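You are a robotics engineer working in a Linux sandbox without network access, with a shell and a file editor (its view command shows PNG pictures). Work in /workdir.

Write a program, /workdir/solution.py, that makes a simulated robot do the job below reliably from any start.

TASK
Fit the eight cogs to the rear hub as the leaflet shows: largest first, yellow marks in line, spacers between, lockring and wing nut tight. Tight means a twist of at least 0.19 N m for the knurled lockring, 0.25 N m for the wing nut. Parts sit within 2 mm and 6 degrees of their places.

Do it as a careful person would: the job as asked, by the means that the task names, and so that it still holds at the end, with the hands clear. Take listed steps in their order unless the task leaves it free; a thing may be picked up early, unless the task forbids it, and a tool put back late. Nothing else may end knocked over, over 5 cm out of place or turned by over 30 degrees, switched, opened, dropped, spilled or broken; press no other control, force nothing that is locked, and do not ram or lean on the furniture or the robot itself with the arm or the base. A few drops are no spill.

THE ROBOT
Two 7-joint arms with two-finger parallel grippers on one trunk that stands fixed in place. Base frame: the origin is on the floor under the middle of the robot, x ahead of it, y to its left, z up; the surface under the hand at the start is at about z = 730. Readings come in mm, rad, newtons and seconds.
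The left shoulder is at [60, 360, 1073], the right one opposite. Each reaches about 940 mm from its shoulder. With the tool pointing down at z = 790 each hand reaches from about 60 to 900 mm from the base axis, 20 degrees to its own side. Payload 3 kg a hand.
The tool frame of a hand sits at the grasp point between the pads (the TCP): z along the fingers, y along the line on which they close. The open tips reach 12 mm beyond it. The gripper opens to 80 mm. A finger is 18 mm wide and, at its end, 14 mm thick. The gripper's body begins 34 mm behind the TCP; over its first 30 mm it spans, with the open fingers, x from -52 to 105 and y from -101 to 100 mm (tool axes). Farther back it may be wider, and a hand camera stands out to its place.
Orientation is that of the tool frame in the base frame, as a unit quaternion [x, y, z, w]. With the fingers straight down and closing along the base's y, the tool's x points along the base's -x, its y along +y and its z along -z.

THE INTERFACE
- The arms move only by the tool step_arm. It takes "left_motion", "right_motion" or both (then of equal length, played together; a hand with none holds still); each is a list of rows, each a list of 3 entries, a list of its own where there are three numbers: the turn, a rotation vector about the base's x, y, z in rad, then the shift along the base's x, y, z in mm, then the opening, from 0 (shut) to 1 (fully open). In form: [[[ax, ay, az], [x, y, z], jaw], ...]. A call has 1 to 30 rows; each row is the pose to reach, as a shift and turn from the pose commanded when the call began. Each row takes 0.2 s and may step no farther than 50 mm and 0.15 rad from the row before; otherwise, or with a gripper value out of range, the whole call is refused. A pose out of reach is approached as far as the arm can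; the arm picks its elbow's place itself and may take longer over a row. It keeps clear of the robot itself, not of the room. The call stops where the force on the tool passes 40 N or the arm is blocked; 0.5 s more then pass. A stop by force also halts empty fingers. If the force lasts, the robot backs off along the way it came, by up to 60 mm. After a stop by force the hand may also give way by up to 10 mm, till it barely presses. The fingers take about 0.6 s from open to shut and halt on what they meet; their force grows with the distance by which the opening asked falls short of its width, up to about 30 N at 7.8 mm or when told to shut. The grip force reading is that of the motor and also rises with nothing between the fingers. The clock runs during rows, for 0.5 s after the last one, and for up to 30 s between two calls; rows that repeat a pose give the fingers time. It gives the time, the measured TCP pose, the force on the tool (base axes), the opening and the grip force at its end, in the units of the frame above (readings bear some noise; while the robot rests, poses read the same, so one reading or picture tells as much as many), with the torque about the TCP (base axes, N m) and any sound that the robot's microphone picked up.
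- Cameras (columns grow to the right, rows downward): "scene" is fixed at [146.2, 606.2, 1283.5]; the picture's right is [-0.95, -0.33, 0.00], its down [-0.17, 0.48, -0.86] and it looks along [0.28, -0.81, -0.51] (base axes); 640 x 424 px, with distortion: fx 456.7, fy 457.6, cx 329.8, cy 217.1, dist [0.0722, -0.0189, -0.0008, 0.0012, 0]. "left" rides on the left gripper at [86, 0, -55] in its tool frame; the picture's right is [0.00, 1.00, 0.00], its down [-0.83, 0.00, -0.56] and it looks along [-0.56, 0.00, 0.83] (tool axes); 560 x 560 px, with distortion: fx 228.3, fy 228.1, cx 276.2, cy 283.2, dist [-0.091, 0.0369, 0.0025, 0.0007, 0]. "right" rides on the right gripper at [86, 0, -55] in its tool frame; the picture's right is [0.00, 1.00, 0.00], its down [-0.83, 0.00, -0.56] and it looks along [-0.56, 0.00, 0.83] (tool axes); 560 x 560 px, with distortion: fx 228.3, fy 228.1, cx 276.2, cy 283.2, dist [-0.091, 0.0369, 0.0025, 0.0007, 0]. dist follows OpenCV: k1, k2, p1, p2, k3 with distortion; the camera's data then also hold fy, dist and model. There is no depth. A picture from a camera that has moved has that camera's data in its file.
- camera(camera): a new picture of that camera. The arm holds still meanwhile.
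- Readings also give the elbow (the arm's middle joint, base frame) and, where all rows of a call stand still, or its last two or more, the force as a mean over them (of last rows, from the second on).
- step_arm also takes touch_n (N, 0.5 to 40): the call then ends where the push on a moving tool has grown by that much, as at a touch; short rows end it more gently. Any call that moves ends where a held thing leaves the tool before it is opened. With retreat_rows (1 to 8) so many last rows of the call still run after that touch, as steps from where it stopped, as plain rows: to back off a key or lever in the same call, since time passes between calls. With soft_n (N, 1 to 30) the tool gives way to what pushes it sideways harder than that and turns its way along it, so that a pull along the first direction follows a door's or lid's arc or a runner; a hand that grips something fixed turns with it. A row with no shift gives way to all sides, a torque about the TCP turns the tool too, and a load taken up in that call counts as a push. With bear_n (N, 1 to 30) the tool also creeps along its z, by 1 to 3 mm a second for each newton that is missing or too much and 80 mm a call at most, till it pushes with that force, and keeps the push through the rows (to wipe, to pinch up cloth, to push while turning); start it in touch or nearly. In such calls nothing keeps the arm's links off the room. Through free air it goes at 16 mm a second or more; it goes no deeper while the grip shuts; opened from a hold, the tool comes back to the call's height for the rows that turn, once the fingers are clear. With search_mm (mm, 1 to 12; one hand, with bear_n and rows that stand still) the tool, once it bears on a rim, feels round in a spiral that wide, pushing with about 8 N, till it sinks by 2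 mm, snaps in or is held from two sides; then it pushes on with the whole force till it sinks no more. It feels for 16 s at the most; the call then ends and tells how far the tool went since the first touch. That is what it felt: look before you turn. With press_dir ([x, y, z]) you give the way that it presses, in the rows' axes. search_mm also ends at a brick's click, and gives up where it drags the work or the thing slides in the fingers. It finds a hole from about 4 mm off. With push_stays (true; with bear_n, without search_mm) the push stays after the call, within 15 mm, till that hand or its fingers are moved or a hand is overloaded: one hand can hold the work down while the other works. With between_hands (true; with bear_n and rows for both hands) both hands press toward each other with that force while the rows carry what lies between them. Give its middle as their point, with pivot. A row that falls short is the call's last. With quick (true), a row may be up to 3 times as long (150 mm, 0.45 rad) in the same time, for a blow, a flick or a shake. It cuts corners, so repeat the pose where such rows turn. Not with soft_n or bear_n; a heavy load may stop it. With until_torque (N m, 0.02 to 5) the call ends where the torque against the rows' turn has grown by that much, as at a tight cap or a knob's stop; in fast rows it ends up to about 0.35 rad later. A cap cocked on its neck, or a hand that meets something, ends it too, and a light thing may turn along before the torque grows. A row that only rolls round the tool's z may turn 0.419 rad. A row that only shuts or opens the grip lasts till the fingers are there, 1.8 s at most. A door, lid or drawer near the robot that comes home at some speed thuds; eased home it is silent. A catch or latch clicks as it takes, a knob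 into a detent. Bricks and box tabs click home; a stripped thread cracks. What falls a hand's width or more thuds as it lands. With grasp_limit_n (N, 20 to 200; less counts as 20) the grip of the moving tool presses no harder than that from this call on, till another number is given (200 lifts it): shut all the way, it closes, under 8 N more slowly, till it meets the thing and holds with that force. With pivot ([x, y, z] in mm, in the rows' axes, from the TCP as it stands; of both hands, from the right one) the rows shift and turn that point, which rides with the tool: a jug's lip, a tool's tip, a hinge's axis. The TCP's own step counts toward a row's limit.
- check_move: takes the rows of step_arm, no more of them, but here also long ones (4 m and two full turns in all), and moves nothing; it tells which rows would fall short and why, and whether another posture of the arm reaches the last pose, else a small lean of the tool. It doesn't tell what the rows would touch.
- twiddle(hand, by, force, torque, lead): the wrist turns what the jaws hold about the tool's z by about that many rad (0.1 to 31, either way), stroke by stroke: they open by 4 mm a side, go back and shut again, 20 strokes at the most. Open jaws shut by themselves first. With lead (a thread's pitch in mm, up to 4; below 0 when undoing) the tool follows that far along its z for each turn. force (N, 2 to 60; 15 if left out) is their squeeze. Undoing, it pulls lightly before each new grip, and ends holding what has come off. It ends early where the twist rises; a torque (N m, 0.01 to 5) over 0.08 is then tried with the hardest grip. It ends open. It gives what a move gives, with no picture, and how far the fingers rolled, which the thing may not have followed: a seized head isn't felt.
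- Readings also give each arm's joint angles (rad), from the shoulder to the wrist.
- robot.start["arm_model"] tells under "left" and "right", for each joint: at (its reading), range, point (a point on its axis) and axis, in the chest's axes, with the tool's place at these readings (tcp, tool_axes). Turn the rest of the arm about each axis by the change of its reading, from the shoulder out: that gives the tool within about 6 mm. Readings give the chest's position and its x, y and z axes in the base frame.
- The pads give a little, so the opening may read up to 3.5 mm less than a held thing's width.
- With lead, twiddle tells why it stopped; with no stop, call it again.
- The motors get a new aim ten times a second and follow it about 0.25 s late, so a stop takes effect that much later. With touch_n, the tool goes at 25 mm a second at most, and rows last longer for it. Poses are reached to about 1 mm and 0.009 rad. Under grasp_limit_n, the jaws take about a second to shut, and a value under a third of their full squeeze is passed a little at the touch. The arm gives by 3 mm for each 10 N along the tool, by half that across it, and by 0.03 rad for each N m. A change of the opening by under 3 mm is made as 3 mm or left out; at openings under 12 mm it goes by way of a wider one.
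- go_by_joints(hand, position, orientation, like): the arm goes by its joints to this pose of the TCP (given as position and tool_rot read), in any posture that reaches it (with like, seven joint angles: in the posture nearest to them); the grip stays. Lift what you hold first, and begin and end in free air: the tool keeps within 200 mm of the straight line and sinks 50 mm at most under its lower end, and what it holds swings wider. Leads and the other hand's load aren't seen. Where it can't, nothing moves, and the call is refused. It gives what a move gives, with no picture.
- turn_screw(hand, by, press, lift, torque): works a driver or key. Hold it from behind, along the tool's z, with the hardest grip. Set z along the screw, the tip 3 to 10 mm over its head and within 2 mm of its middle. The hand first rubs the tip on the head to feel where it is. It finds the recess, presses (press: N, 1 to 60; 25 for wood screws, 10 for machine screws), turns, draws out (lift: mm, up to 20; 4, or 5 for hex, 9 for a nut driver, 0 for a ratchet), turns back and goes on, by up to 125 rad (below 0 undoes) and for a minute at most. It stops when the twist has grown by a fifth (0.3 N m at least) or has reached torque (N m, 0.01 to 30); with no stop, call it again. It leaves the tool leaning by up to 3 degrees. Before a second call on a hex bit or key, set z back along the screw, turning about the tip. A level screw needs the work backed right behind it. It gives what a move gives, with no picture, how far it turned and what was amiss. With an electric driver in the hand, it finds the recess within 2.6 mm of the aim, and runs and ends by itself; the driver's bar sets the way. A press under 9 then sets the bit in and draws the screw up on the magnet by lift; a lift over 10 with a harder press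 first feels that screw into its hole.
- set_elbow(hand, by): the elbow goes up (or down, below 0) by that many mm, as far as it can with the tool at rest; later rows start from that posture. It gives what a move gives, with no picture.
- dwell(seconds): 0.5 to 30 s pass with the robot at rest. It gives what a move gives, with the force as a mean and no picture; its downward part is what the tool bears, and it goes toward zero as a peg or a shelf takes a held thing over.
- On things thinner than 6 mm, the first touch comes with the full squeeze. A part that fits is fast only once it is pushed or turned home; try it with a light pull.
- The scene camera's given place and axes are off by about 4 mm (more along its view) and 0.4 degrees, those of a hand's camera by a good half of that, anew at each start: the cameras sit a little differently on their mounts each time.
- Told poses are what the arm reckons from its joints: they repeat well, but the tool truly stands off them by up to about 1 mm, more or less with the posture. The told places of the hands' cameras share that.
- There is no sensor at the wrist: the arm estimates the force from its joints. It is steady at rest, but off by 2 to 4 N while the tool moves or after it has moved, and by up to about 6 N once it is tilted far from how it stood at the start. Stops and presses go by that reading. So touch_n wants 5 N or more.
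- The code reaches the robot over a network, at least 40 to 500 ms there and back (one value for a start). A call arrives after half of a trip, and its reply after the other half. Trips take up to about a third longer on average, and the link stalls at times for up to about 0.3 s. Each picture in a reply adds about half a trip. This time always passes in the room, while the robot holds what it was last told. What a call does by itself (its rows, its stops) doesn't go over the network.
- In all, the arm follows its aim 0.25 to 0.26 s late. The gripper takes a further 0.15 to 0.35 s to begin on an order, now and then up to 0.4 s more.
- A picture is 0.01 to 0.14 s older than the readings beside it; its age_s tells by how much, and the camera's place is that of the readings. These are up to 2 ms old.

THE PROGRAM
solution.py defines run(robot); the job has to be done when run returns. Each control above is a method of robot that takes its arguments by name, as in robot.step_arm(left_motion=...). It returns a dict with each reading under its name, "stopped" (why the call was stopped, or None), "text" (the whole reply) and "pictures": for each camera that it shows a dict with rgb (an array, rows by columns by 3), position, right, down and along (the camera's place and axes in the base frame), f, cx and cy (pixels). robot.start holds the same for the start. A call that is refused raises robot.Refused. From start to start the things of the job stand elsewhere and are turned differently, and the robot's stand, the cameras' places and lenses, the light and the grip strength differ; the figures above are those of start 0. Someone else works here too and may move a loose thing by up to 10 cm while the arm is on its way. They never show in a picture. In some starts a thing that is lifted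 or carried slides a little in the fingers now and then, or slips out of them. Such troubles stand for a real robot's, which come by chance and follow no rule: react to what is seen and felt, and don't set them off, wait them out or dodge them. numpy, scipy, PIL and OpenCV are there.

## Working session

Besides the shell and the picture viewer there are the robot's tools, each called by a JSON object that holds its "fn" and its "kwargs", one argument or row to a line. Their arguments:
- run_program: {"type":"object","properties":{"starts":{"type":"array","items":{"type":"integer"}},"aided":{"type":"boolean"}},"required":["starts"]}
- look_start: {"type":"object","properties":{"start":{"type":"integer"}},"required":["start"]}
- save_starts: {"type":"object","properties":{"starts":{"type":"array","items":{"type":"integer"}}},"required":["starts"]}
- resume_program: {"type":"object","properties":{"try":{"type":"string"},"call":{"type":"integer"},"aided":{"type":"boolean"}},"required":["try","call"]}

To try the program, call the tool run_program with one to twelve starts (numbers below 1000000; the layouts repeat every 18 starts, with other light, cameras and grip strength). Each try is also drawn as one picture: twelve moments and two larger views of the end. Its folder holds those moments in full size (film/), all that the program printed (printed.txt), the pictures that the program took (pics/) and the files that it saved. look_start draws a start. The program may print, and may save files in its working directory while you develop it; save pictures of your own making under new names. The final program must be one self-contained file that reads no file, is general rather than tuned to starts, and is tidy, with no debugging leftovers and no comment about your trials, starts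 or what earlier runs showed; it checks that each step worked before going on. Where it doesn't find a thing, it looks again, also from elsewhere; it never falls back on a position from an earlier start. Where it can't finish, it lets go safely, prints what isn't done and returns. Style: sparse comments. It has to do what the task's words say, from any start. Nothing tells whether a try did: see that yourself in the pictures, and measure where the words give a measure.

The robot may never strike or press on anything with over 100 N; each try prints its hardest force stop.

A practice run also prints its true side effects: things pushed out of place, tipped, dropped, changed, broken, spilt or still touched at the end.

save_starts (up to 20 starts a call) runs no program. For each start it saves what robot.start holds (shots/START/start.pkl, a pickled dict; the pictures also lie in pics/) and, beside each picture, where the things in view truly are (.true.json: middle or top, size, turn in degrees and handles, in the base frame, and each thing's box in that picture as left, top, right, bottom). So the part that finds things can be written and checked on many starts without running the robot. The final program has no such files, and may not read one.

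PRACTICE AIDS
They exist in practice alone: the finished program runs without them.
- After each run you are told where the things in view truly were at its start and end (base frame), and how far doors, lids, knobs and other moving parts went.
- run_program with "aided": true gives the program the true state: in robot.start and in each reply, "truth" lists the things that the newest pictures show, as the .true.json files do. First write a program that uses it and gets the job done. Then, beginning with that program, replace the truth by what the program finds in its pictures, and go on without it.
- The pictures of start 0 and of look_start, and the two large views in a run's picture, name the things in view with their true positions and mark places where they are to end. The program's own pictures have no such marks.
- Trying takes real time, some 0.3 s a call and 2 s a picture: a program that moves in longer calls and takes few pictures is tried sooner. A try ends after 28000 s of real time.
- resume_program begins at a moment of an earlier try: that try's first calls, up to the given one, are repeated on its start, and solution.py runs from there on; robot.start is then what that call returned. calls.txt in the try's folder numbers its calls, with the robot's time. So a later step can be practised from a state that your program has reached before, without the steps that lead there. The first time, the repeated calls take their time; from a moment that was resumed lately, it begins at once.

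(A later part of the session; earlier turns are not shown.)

```bash
cd /workdir; ls; ls src dev runs; wc -l src/*; cat src/a_head.py src/b_vision.py
```

```text
dev
pics
runs
shots
solution.py
src
start0
dev:
base.py
bundle.py
cam.py
fit.py
kin.py
load.py
mont.py
pnp.py

runs:
002_start0
003_start0
004_start0
005_start0
006_start0
007_start0
008_start0
008_start10
008_start13
008_start9
009_start0
009_start9
010_start9
011_start6
012_start6
013_start0
013_start10
013_start6
013_start9
014_start9
015_start9
016_start9
017_start0
017_start13
017_start16
017_start6
017_start9
018_start18
018_start20
018_start21
018_start22
018_start24
018_start26
018_start29
018_start31
018_start34
018_start35
019_start0
019_start26
020_start26

src:
a_head.py
b_vision.py
c_parts.py
   77 src/a_head.py
  249 src/b_vision.py
  205 src/c_parts.py
  531 total
"""Fit eight cogs, their spacers, the lockring, sleeve, washer and wing nut to a rear hub."""
from functools import cached_property, lru_cache
from itertools import product

import cv2
import numpy as np
from scipy.spatial.transform import Rotation

X, Y, Z = np.eye(3)
UPRIGHT = np.eye(3)
DOWN = np.diag([-1.0, 1.0, -1.0])


def turn(axis, degrees):
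    return Rotation.from_rotvec(np.radians(degrees) * np.asarray(axis, float)).as_matrix()


def rotvec(R):
    return Rotation.from_matrix(R).as_rotvec()


def aim(yaw, tilt=0.0, roll=0.0):
    """Tool axes: fingers down, with the wrist leaning by tilt toward yaw."""
    return turn(Z, yaw) @ turn(Y, tilt) @ DOWN @ turn(Z, roll)


def unit(v):
    return v / (np.linalg.norm(v, axis=-1, keepdims=True) + 1e-12)


def wrap(degrees, period=360.0):
    return (degrees + period / 2) % period - period / 2


def heading(v):
    return np.degrees(np.arctan2(v[1], v[0]))


def lean(R):
    return np.degrees(np.arccos(np.clip(R[2, 2], -1, 1)))


def apart(a, b):
    return float(np.hypot(a[0] - b[0], a[1] - b[1]))


def raised(p, z):
    return np.array([p[0], p[1], z], float)


def lattice(*axes):
    return np.array(list(product(*axes)), float)


def span(half, step):
    return np.arange(-half, half + step / 2, step)


class Pose:
    def __init__(self, p, R=UPRIGHT):
        self.p, self.R = np.array(p, float), R

    def __matmul__(self, other):
        return Pose(self.p + self.R @ other.p, self.R @ other.R)

    def inverse(self):
        return Pose(-self.p @ self.R, self.R.T)

    def place(self, points):
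        return self.p + np.asarray(points, float) @ self.R.T

    def moved(self, shift):
        return Pose(self.p + shift, self.R)

    @property
    def yaw(self):
        return heading(self.R[:, 0])


# ---------------------------------------------------------------- pictures

BLUE, STEEL, WOOD, YELLOW, RED, BRASS = range(6)
# log(red / blue) and greenness of each colour, less those of the mat
TINTS = np.array([(0, 0.05), (0.47, 0.08), (1.05, 0.2), (2.2, 2.0), (1.3, -1.1), (1.45, 0.9)], np.float32)


class View:
    """A picture with the pose of its camera."""

    def __init__(self, picture, pose, rgb=None):
        self.picture, self.pose = picture, pose
        self.rgb = picture['rgb'] if rgb is None else rgb
        self.free = np.ones(self.rgb.shape[:2], np.float32)
        self.solids = []
        self.mat = np.zeros(2)

    def project(self, points):
        lens = self.picture
        k1, k2, p1, p2, k3 = lens['dist']
        q = ((points - self.pose.p) @ self.pose.R).astype(np.float32)
        depth = np.maximum(q[..., 2], 1.0)
        x, y = np.clip(q[..., 0] / depth, -3, 3), np.clip(q[..., 1] / depth, -3, 3)
        r2 = x * x + y * y
        gain = 1 + r2 * (k1 + r2 * (k2 + r2 * k3))
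        u = lens['f'] * (x * gain + 2 * p1 * x * y + p2 * (r2 + 2 * x * x)) + lens['cx'] - 0.5
        v = lens['fy'] * (y * gain + p1 * (r2 + 2 * y * y) + 2 * p2 * x * y) + lens['cy'] - 0.5
        return np.stack([u, v], -1).astype(np.float32)

    @cached_property
    def tone(self):
        return cv2.GaussianBlur(np.sqrt(self.rgb.astype(np.float32) * 255), (0, 0), 0.7)

    @cached_property
    def grain(self):
        return edge_field(self.tone)

    def sees(self, points):
        """1 where neither the frame, the hand nor a known upright cylinder hides a point."""
        seen = sample(self.free, self.project(points)[None])[0] > 0.99
        ray = self.pose.p - points
        level = ray[:, :2]
        for centre, radius, low, high in self.solids:
            first, last = (np.clip((z - points[:, 2]) / ray[:, 2], 0, 1) for z in (low, high))
            offset = centre[:2] - points[:, :2]
            t = np.clip((offset * level).sum(1) / ((level * level).sum(1) + 1e-9), first, last)
            gap = np.linalg.norm(offset - t[:, None] * level, axis=1)
            seen &= (gap > radius - 0.3) | (points[:, 2] > high - 0.3)
        return seen.astype(np.float32)

    def tints(self, points):
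        return tint(sample(self.tone, self.project(points)[None]))[0]

    def shows(self, colour, points):
        """For each point, whether it has that colour."""
        return colour_of(self.tints(points) - self.mat) == colour


def tint(tone):
    red, green, blue = np.moveaxis(np.log(tone * tone / 255 + 3), -1, 0)
    return np.stack([red - blue, 3 * (green - (red + blue) / 2)], -1)


def colour_of(tints):
    return np.argmin([((tints - known) ** 2).sum(-1) for known in TINTS], 0)


def sample(image, uv, how=cv2.INTER_LINEAR):
    uv = np.asarray(uv, np.float32)
    return cv2.remap(image, uv[..., 0], uv[..., 1], how, borderMode=cv2.BORDER_CONSTANT)


def edge_field(tone, floor=4.0):
    """Edge direction as a doubled angle, near length 1 on any clear edge."""
    gx, gy = cv2.Sobel(tone, -1, 1, 0, scale=0.125), cv2.Sobel(tone, -1, 0, 1, scale=0.125)
    xx, yy, xy = (cv2.GaussianBlur(np.einsum('ijk,ijk->ij', a, b), (0, 0), 0.8)
                  for a, b in ((gx, gx), (gy, gy), (gx, gy)))
    return np.dstack([xx - yy, 2 * xy]) / (xx + yy + floor ** 2)[..., None]


class Outline:
    """Edges of a model: points, tangents (material on the left), the wall under each, and round shafts."""

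    def __init__(self, points, tangents, wall=0.0, shafts=()):
        self.points, self.tangents, self.shafts = points, tangents, tuple(shafts)
        self.wall = np.zeros(len(points)) + wall

    def __add__(self, other):
        return Outline(np.vstack([self.points, other.points]), np.vstack([self.tangents, other.tangents]),
                       np.hstack([self.wall, other.wall]), self.shafts + other.shafts)

    def thinned(self, count):
        step = 1 + len(self.points) // count
        return Outline(self.points[::step], self.tangents[::step], self.wall[::step], self.shafts)

    def at(self, pose, view):
        whole, eye = self, pose.inverse().place(view.pose.p)
        for (radius, low, high), side in product(self.shafts, (-1, 1)):
            graze = np.degrees(np.arccos(min(radius / np.hypot(eye[0], eye[1]), 1)))
            foot = turn(Z, heading(eye) + side * graze)[:, 0] * radius
            whole += line(foot + low * Z, foot + high * Z, int(high - low) // 2 + 2)
        return Outline(pose.place(whole.points), whole.tangents @ pose.R.T, whole.wall)


def join(outlines):
    return sum(outlines[1:], outlines[0])


def shaft(radius, low, high):
    return Outline(np.zeros((0, 3)), np.zeros((0, 3)), shafts=[(radius, low, high)])


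def arc(radius, angles, z=0.0, wall=0.0, hole=False):
    """Edge at radius(angle), or at a fixed radius, round the z axis."""
    def point(a):
        r = radius(a) if callable(radius) else radius
        return np.stack([r * np.cos(a), r * np.sin(a), z + 0 * a], -1)
    return Outline(point(angles), unit(point(angles + 1e-4) - point(angles - 1e-4)) * (-1 if hole else 1), wall)


def circle(radius, z=0.0, wall=0.0, hole=False):
    return arc(radius, np.linspace(0, 2 * np.pi, int(16 + 2.5 * radius), endpoint=False), z, wall, hole)


def line(a, b, count, wall=0.0):
    a, b = np.array(a, float), np.array(b, float)
    return Outline(np.linspace(a, b, count), np.tile(unit(b - a), (count, 1)), wall)


def trace(view, outline, up):
    """Where an outline lies in a picture: pixels, normals and how far each can be trusted."""
    uv = view.project(outline.points)
    along = unit(view.project(outline.points + 0.3 * outline.tangents) - uv)
    sight = view.pose.p - outline.points
    facing = np.maximum((np.cross(outline.tangents, up) * sight).sum(1), 0)
    wall = facing * outline.wall * view.picture['f'] / (sight * sight).sum(1)
    trust = 1 / (1 + (wall / 0.5) ** 2) + 0.4 * np.clip((wall - 3) / 2, 0, 1)
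    return uv, np.stack([along[:, 1], -along[:, 0]], 1), trust * view.sees(outline.points)


def doubled(normal):
    return np.stack([normal[:, 0] ** 2 - normal[:, 1] ** 2, 2 * normal[:, 0] * normal[:, 1]], 1)


def match(view, outline, pose, shifts):
    """For each shift of the pose, how much of the outline lies near edges of the right direction."""
    placed = outline.at(pose, view)
    _, normal, trust = trace(view, placed, pose.R[:, 2])
    found = sample(view.grain, view.project(placed.points + shifts[:, None]))
    return np.einsum('snk,nk->s', found, doubled(normal) * trust[:, None]) / max(trust.sum(), 0.2 * len(trust))


def hunt(view, outline, poses, shifts):
    """The best of all shifts of all poses."""
    sparse = outline.thinned(150)
    scores = np.array([match(view, sparse, pose, shifts) for pose in poses])
    i, k = np.unravel_index(scores.argmax(), scores.shape)
    return poses[i].moved(shifts[k])


def nearest_edges(view, uv, normal, reach):
    steps = span(reach + 1, 0.25)
    across = np.stack([-normal[:, 1], normal[:, 0]], 1)
    profile = sum(sample(view.tone, (uv + k * across)[:, None] + steps[:, None] * normal[:, None], cv2.INTER_CUBIC)
                  for k in (-0.7, 0, 0.7)) / 3
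    slope = np.linalg.norm(profile[:, 4:] - profile[:, :-4], axis=2)
    before, here, after = slope[:, :-2], slope[:, 1:-1], slope[:, 2:]
    steps = steps[3:-3]
    peaks = np.where((here >= before) & (here > after), here, 0)
    best = np.arange(len(uv)), np.argmax(peaks * np.exp(-0.5 * (steps / reach) ** 2), 1)
    bend = np.minimum(before[best] - 2 * here[best] + after[best], -1e-6)
    return steps[best[1]] + 0.25 * np.clip(0.5 * (before[best] - after[best]) / bend, -1, 1), peaks[best]


def agreement(view, outline, pose):
    """The share of the outline that lies right on edges of the picture."""
    uv, normal, trust = trace(view, outline.at(pose, view), pose.R[:, 2])
    gap, _ = nearest_edges(view, uv, normal, 1.5)
    along = np.clip(1.5 * (sample(view.grain, uv[None])[0] * doubled(normal)).sum(1), 0, 1)
    return float(trust @ (along * np.exp(-(gap / 0.8) ** 2)) / max(trust.sum(), 0.2 * len(trust)))


def fit(views, outline, pose, slack, reaches=(3, 2, 1.5, 1.5)):
    """Pull a pose onto the edges. slack: how far it may be off in x, y, z (mm) and about them (degrees)."""
    slack = np.array(slack, float) + 1e-4
    gone = np.zeros(6)
    for reach in reaches:
        slopes, gaps, weights = [], [], []
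        for view in views:
            placed = outline.at(pose, view)
            moves = list(np.eye(3)) + [np.radians(np.cross(axis, placed.points - pose.p)) for axis in np.eye(3)]
            uv, normal, trust = trace(view, placed, pose.R[:, 2])
            gap, strength = nearest_edges(view, uv, normal, reach)
            slopes.append(np.stack([((view.project(placed.points + 0.2 * move) - uv) * normal).sum(1) / 0.2
                                    for move in moves], 1))
            gaps.append(gap)
            weights.append(trust * np.minimum(strength / 10, 1) ** 2)
        slopes, gaps, weights = np.vstack(slopes), np.hstack(gaps), np.hstack(weights)
        step = np.zeros(6)
        for power in (1, 1, 2, 2, 2):
            weighed = slopes.T * (weights / (1 + ((gaps - slopes @ step) / (0.3 * reach)) ** 2) ** power)
            step = np.linalg.solve(weighed @ slopes + np.diag(slack ** -2), weighed @ gaps - gone / slack ** 2)
        gone += step
        pose = Pose(pose.p + step[:3], Rotation.from_rotvec(np.radians(step[3:])).as_matrix() @ pose.R)
    return pose


def finger_outline(width):
    edges = []
    for side in (-1, 1):
        def at(x, y, z):
            return x, side * (width / 2 + y), z
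        edges += [line(at(8.75, 9.4, -4), at(8.75, 9.4, 9), 24), line(at(8.75, 14.6, -4), at(8.75, 14.6, 9), 12),
                  line(at(8.75, 10.2, 10), at(8.75, 13.8, 10), 10), line(at(8.75, 17, -7), at(8.75, 26, -20.2), 12),
                  line(at(7, 8.5, -5.5), at(-7, 8.5, -5.5), 24)]
    return join(edges)


class Eye:
    """A hand camera, set right on its mount by the look of the hand's own fingers."""

    def __init__(self, picture, tool):
        axes = np.array([picture['right'], picture['down'], picture['along']], float).T
        self.told = self.mount = tool.inverse() @ Pose(picture['position'], Rotation.from_matrix(axes).as_matrix())
        self.mat = np.zeros(2)

    def calibrate(self, pictures, width):
        view = View(pictures[0], self.told, np.mean([p['rgb'] for p in pictures], 0))
        fingers = finger_outline(width)
        shifts = lattice(span(6, 0.75), span(6, 0.75), span(12, 1.5)) @ self.told.R.T
        seen = fit([view], fingers, hunt(view, fingers, [Pose([0, 0, 0])], shifts), (9, 9, 9, 0, 0, 0))
        self.mount = self.told.moved(-seen.p)
        return agreement(view, fingers, seen)

    def view(self, picture, tool, width):
        view = View(picture, tool @ self.mount)
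        view.mat = self.mat
        view.free[:4] = view.free[-4:] = view.free[:, :4] = view.free[:, -4:] = 0
        shapes = [lattice((-25, 25), span(100, 25), (-36, -60))]
        for side in (-1, 1):
            tip, neck, knee = (lattice((-9.5, 9.5), side * (width / 2 + np.array(y)), z) for y, z in
                               (((-0.5, 15.5), (-6.5, 11)), ((8, 17), (-5,)), ((14, 28), (-21, -36))))
            shapes += [tip, np.vstack([neck, knee])]
        for shape in shapes:
            corners = np.round(view.project(tool.place(shape))).astype(np.int32)
            cv2.fillConvexPoly(view.free, cv2.convexHull(corners), 0)
        return view
```

```bash
cd /workdir; cat src/c_parts.py; cat dev/load.py; cat /tmp/t.py
```

```text
# ---------------------------------------------------------------- parts

TABLE = 730.0
MAT = TABLE + 9
BLOCK_TOP = TABLE + 22
FLANGE_TOP = TABLE + 98.5
FIRST_SEAT = TABLE + 105
FREEHUB_TOP = TABLE + 140.5
AXLE_TOP = TABLE + 176.5
WORKSPACE = ((200, 800), (-620, 480))
TOOTH = ((0, 1.2, 1.5, 2.0, 2.5, 3.0, 3.5, 4.0, 4.5, 5.0, 5.5, 6.4),
         (1.45, 1.45, 0.8, -0.3, -1.4, -2.27, -2.9, -3.55, -3.9, -4.05, -4.17, -4.25))


class Part:
    """A ring with its origin in the middle. stand and seat: its height on the tray and on the hub."""
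    teeth = 0

    def __init__(self, name, radius, bore, height, colour, stand, seat):
        self.name, self.radius, self.bore, self.height, self.colour = name, radius, bore, height, colour
        self.stand, self.seat = stand, seat
        self.width = 2 * radius
        self.rims = (bore, radius)
        self.face = (bore + radius) / 2
        self.outline = circle(radius, height / 2, height) + circle(bore, height / 2, height, hole=True)
        if height > 5:
            self.outline += shaft(radius, 2 - height / 2, height / 2 - 1)

    def spins(self):
        """The turns about its axis that a search has to tell apart."""
        return [0]

    def face_on(self, view, pose):
        """The pose, turned about its axis to what the picture shows."""
        return pose

    def looks_right(self, view, pose):
        points = pose.place(circle(self.face, self.height / 2).points)
        seen = view.sees(points)
        return view.shows(self.colour, points) @ seen / max(seen.sum(), 0.25 * len(seen))

    def quality(self, view, pose):
        return agreement(view, self.outline, pose) * min(1.0, 0.2 + self.looks_right(view, pose))


def bearing(view, colour, pose, radii, z, order=1):
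    """Turn about the pose's axis toward a patch of colour, and the share of a circle that the patch takes."""
    angles = np.radians(np.arange(0, 360, 3))
    points = pose.place(np.vstack([arc(r, angles, z).points for r in radii]))
    phase = np.tile(np.exp(1j * order * angles), len(radii))
    mean = np.mean(phase * view.shows(colour, points) * view.sees(points))
    return np.degrees(np.angle(mean)) / order, abs(mean)


class Cog(Part):
    """x runs along the yellow mark."""

    def __init__(self, teeth, seat):
        radius, pitch = 6.35 / np.sin(np.pi / teeth), 2 * np.pi / teeth
        super().__init__(f'{teeth}-tooth cog', radius + 1.45, 16.5, 1.6, STEEL, TABLE + 32, seat)
        self.teeth, self.width = teeth, 2 * self.radius * np.cos(np.radians(10))
        self.rims, self.face = (16.5,), 19.0

        def rim(a):
            return radius + np.interp(abs(wrap(a - np.pi / 2, pitch)) * radius, *TOOTH)
        flank = np.array([0.5, 1.75, 2.2, 2.7, 3.3, 4.2, 5.2]) / radius
        flank = np.hstack([-flank[::-1], flank, pitch / 2])
        splines = np.arange(9)[:, None] * 40.0
        self.outline = (arc(rim, (np.pi / 2 + np.arange(teeth)[:, None] * pitch + flank).ravel(), 0.8, 1.6)
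                        + arc(16, np.radians(splines + [-3, 3]).ravel(), 0.8, 1.6, hole=True)
                        + arc(17, np.radians(splines + [14, 20, 26]).ravel(), 0.8, 1.6, hole=True))

    def spins(self):
        return np.arange(-3, 4) * 360 / self.teeth / 7

    def yellowness(self, view, pose):
        """How yellow the face is toward each tooth's turn, against the rest of it."""
        angles = np.arange(self.teeth) * 2 * np.pi / self.teeth
        points = pose.place(np.vstack([arc(r, angles, 0.8).points for r in np.linspace(18, self.radius - 6.5, 4)]))
        green = view.tints(points)[:, 1].reshape(4, -1)
        return ((green - np.median(green)) * view.sees(points).reshape(4, -1)).mean(0)

    def face_on(self, view, pose):
        return Pose(pose.p, pose.R @ turn(Z, self.yellowness(view, pose).argmax() * 360 / self.teeth))


class Spacer(Part):
    """On the tray, x runs along the bar that it lies on."""

    def __init__(self, number, seat):
        super().__init__(f'spacer {number}', 21, 17.5, 3, RED, TABLE + 26.5, seat)

    def face_on(self, view, pose):
        return Pose(pose.p, pose.R @ turn(Z, bearing(view, WOOD, pose, (9, 12), -1.5, 2)[0]))


class WingNut(Part):
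    """x runs along the wings."""

    def face_on(self, view, pose):
        return Pose(pose.p, pose.R @ turn(Z, bearing(view, BRASS, pose, (15, 18, 21, 24), 9, 2)[0]))


COGS = [Cog(teeth, FIRST_SEAT + 4.6 * k) for k, teeth in enumerate((21, 19, 17, 16, 15, 14, 13, 12))]
SPACERS = [Spacer(k + 1, FIRST_SEAT + 2.3 + 4.6 * k) for k in range(7)]
LOCKRING = Part('lockring', 20.3, 10.2, 14, STEEL, MAT + 7, TABLE + 142)
SLEEVE = Part('sleeve', 9, 5.1, 18, STEEL, MAT + 9, TABLE + 151.5)
WASHER = Part('washer', 11, 5.2, 2, STEEL, TABLE + 22, TABLE + 161.5)
NUT = WingNut('wing nut', 10, 5, 12, BRASS, MAT + 6, TABLE + 168.5)
ORDER = [part for pair in zip(COGS, SPACERS) for part in pair] + [COGS[-1], LOCKRING, SLEEVE, WASHER, NUT]
LYING_SLEEVE = circle(9, 9) + circle(9, -9) + shaft(9, -8, 8) + shaft(9, -7, 7)

# the hub's frame: origin on top of the freehub, x toward its yellow stripe
BLOCK = join([line(raised(a, BLOCK_TOP - FREEHUB_TOP), raised(b, BLOCK_TOP - FREEHUB_TOP), 28) for a, b in
              (((-40, -46), (-40, 46)), ((40, -46), (40, 46)), ((-36, 50), (36, 50)), ((-36, -50), (36, -50)))])
SPINDLE = (circle(14.25, 0, 10, hole=True) + circle(16.6, 0, 30) + circle(8, 2.5, 10) + shaft(17, -30, -1)
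           + circle(4.3, AXLE_TOP - FREEHUB_TOP) + circle(4.3, AXLE_TOP - FREEHUB_TOP) + shaft(5, 4, 34))
HUB = BLOCK + SPINDLE + circle(29, FLANGE_TOP - FREEHUB_TOP, 3)


# ---------------------------------------------------------------- finding things

def around(p, reach):
    return (int(p[0] - reach), int(p[0] + reach)), (int(p[1] - reach), int(p[1] + reach))


def plan(view, area, z):
    """The picture redrawn from above at height z, one pixel to the millimetre, and where it is valid."""
    xs, ys = np.meshgrid(*(np.arange(*side, dtype=np.float32) for side in area), indexing='ij')
    uv = view.project(np.dstack([xs, ys, np.full_like(xs, z)]))
    return sample(view.tone, uv, cv2.INTER_CUBIC), cv2.erode(sample(view.free, uv), np.ones((5, 5)))


def ring_map(views, area, z, rims, colour=None, face=0.0):
    """How well circles at height z, with a colour at the radius face, fit round each point of an area."""
    steps = span(int(max(*rims, face)) + 3, 1.0)
    offset = steps + 1j * steps[:, None]

    def band(radii):
        weight = sum(np.exp(-0.5 * ((abs(offset) - r) / 0.7) ** 2) for r in radii)
        return (weight / weight.sum()).astype(np.float32)
    want = (band(rims) * np.exp(2j * np.angle(offset))).astype(np.complex64)
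    field = seen = painted = 0
    for view in views:
        tone, valid = plan(view, area, z)
        field += edge_field(tone) * valid[..., None]
        seen += valid
        painted += valid if colour is None else valid * (colour_of(tint(tone) - view.mat) == colour)
    count = np.maximum(cv2.filter2D(seen, -1, band(rims)) + 0.3, 1)
    edges = cv2.filter2D(field[..., 0], -1, want.real) + cv2.filter2D(field[..., 1], -1, want.imag)
    return edges / count * np.minimum(0.1 + cv2.filter2D(painted, -1, band([face])) / count, 1)


def peaks(score, area, count, floor):
    tops = np.argwhere((score == cv2.dilate(score, np.ones((11, 11)))) & (score > floor))
    return tops[np.argsort(-score[tuple(tops.T)])][:count] + [area[0][0], area[1][0]]


def best_view(views, p, radius):
    rim = p + circle(radius).points
    return max(views, key=lambda view: view.sees(rim).mean() ** 2 / np.linalg.norm(view.pose.p - p))


def pin_down(view, part, pose, reach=3.0):
    """The pose of a part that lies level near a guess, and how well it shows."""
    turns = [Pose(pose.p, pose.R @ turn(Z, spin)) for spin in part.spins()]
    pose = hunt(view, part.outline, turns, lattice(span(reach, 1), span(reach, 1), [0]))
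    pose = fit([view], part.outline, pose, (3, 3, 0, 0, 0, 5 if part.teeth else 0))
    pose = part.face_on(view, pose)
    return part.quality(view, pose), pose


@lru_cache(maxsize=8)
def ring_spots(views, area, z, rims, colour, face):
    return peaks(ring_map(views, area, z, rims, colour, face), area, 12, 0.12)


def sightings(views, part, area, z):
    """Level parts of that kind with their middle at height z, the clearest first."""
    found = []
    for xy in ring_spots(tuple(views), area, z + part.height / 2, part.rims, part.colour, part.face):
        p = raised(xy, z)
        found.append(pin_down(best_view(views, p, part.radius), part, Pose(p)))
    return sorted(found, key=lambda item: -item[0])


def hub_spot(views, area):
    score = sum(ring_map(views, area, z, rims) for z, rims in
                ((FLANGE_TOP, (29,)), (FREEHUB_TOP, (14.25, 16.75)), (AXLE_TOP, (4.3,)), (TABLE + 47, (29,))))
    return raised(peaks(score, area, 1, -np.inf)[0], FREEHUB_TOP)


def hub_solids(hub, mounted):
    fixed = [(29, TABLE + 44, TABLE + 47), (11, TABLE + 47, FLANGE_TOP), (29, FLANGE_TOP - 3, FLANGE_TOP),
             (16.5, FLANGE_TOP, FREEHUB_TOP), (4.9, FREEHUB_TOP, AXLE_TOP - 0.5)]
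    fitted = [(part.radius - (3 if part.teeth else 0), part.seat - part.height / 2, part.seat + part.height / 2)
              for part in mounted]
    return [(hub.p, *solid) for solid in fixed + fitted]


def mat_tint(views, centre):
    points = np.vstack([raised(centre, MAT) + circle(radius).points for radius in (75, 90, 105)])
    return np.median(np.vstack([view.tints(points)[view.sees(points) > 0] for view in views]), 0)
import glob,sys,pickle,json,os
sys.path.insert(0,'/workdir/dev')
for _f in sorted(glob.glob('/workdir/src/[a-y]_*.py')): exec(compile(open(_f).read(),_f,'exec'))
from cam import save,grid,bright
np.set_printoptions(suppress=True,linewidth=200,precision=2)
STARTS=(18,20,21,22,24,26,29,31,34,35)
COGT={21:(-35,215,-80),19:(-140,310,-115),17:(80,215,-60),16:(80,320,-105),15:(-148,200,-90),14:(-35,325,-70),13:(80,120,-125),12:(-35,112,-75)}
SP=[(-80,-125),(70,-125),(-5,-165),(70,-205),(-5,-245),(70,-285),(-5,-325)]
def loadpic(png):
    d=json.load(open(png[:-4]+'.json')); d['rgb']=cv2.imread(png)[:,:,::-1].copy(); return d
def start_eyes(n):
    st=pickle.load(open(f'/workdir/shots/{n%18}/start.pkl','rb'))
    return st,{s:Eye(st['pictures'][s],Pose(st[s+'_position'],Rotation.from_quat(st[s+'_tool_rot']).as_matrix())) for s in('left','right')}
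def dataset(n):
    d=pickle.load(open(f'/workdir/runs/018_start{n}/views.pkl','rb')); st,eyes=start_eyes(n); d['eyes']=eyes; d['q']={}
    for s,e in eyes.items():
        V=[v for v in d['views'] if v['side']==s]
        d['q'][s]=e.calibrate([v['pic'] for v in V[:3]],V[0]['width'])
    d['V']=[eyes[v['side']].view(v['pic'],toolof(v['pic'],v['side']),v['width']) for v in d['views']]
    for s,e in eyes.items(): e.mat[:]=mat_tint([v for v,u in zip(d['V'],d['views']) if u['side']==s][:1],d['H'])
    return d
def overlay(view,placed,up=Z,scale=3,pad=12,box=None,g=0.6):
    uv,n,w=trace(view,placed,up)
    lo=np.clip(uv.min(0)-pad,0,540).astype(int); hi=np.clip(uv.max(0)+pad,20,560).astype(int)
    if box is not None: m=np.clip((lo+hi)//2,box//2,560-box//2); lo,hi=m-box//2,m+box//2
    im=cv2.resize(bright(view.rgb[lo[1]:hi[1],lo[0]:hi[0]],g),None,fx=scale,fy=scale,interpolation=cv2.INTER_CUBIC)
    for a,ww in zip(uv,w): cv2.circle(im,tuple(((a-lo+.5)*scale).astype(int).tolist()),1,(0,255,0) if ww>0.3 else (255,0,255) if ww>0 else (0,0,255),-1)
    return im

_a=np.radians(34.18); MOUNT=Pose([85.7,0,-55.1],np.array([[0,1,0],[-np.cos(_a),0,-np.sin(_a)],[-np.sin(_a),0,np.cos(_a)]]).T)
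def campose(p): return Pose(p['position'],Rotation.from_matrix(np.array([p['right'],p['down'],p['along']],float).T).as_matrix())
def toolof(pic,side): return (campose(pic)@MOUNT.inverse()).moved([0.8,0.4,1.35] if side=='right' else [0,0,-0.2])
def runeyes(folder):
    eyes={}
    for s in('left','right'):
        p=loadpic(f'{folder}/pics/000_{s}.png'); eyes[s]=Eye(p,toolof(p,s)); eyes[s].q=eyes[s].calibrate([p],80); eyes[s].mat[:]=(-0.31,0.03)
    return eyes
exec(open('/workdir/dev/load.py').read())
import time
tr=pickle.load(open('/tmp/truth.pkl','rb'))
for n in STARTS:
    d=dataset(n); V=d['V']; H=d['H']; t=time.time(); mid=[V[i] for i in (2,3,4,8)]
    for v in V: v.solids=hub_solids(Pose(H),[])
    area=((int(H[0]-240),int(H[0]+170)),(int(H[1]-400),int(H[1]+420))); out=[]
    for c in COGS:
        f=sightings(mid,c,area,c.stand); x,y,a=globals()['COGS_T'][c.teeth] if 0 else {21:(-35,215,-80),19:(-140,310,-115),17:(80,215,-60),16:(80,320,-105),15:(-148,200,-90),14:(-35,325,-70),13:(80,120,-125),12:(-35,112,-75)}[c.teeth]
        out.append('%d:%.2f/%.2f e%.1f a%.0f y%.1f'%(c.teeth,f[0][0],f[1][0],apart(f[0][1].p,H+[x,y,0]),wrap(f[0][1].yaw-a+90),c.yellowness(best_view(mid,f[0][1].p,30),f[0][1])[0]))
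    print(n,' '.join(out))
    f=sightings(mid,SPACERS[0],area,SPACERS[0].stand); s='   sp '+' '.join('%.2f(%d)'%(q,p.yaw%180) for q,p in f[:8])
    for part,p0 in ((LOCKRING,tr[n]['ring']),(SLEEVE,d['sleeve']),(WASHER,H+[-140,-60,0]),(NUT,tr[n]['nut'])):
        f=sightings(mid,part,area,part.stand); s+=' | '+part.name[:4]+' '+' '.join('%.2f%s'%(q,'*' if apart(p.p,p0)<5 else '') for q,p in f[:3])
    print(s,'%d'%f[0][1].yaw,'t%.1f'%(time.time()-t))
```

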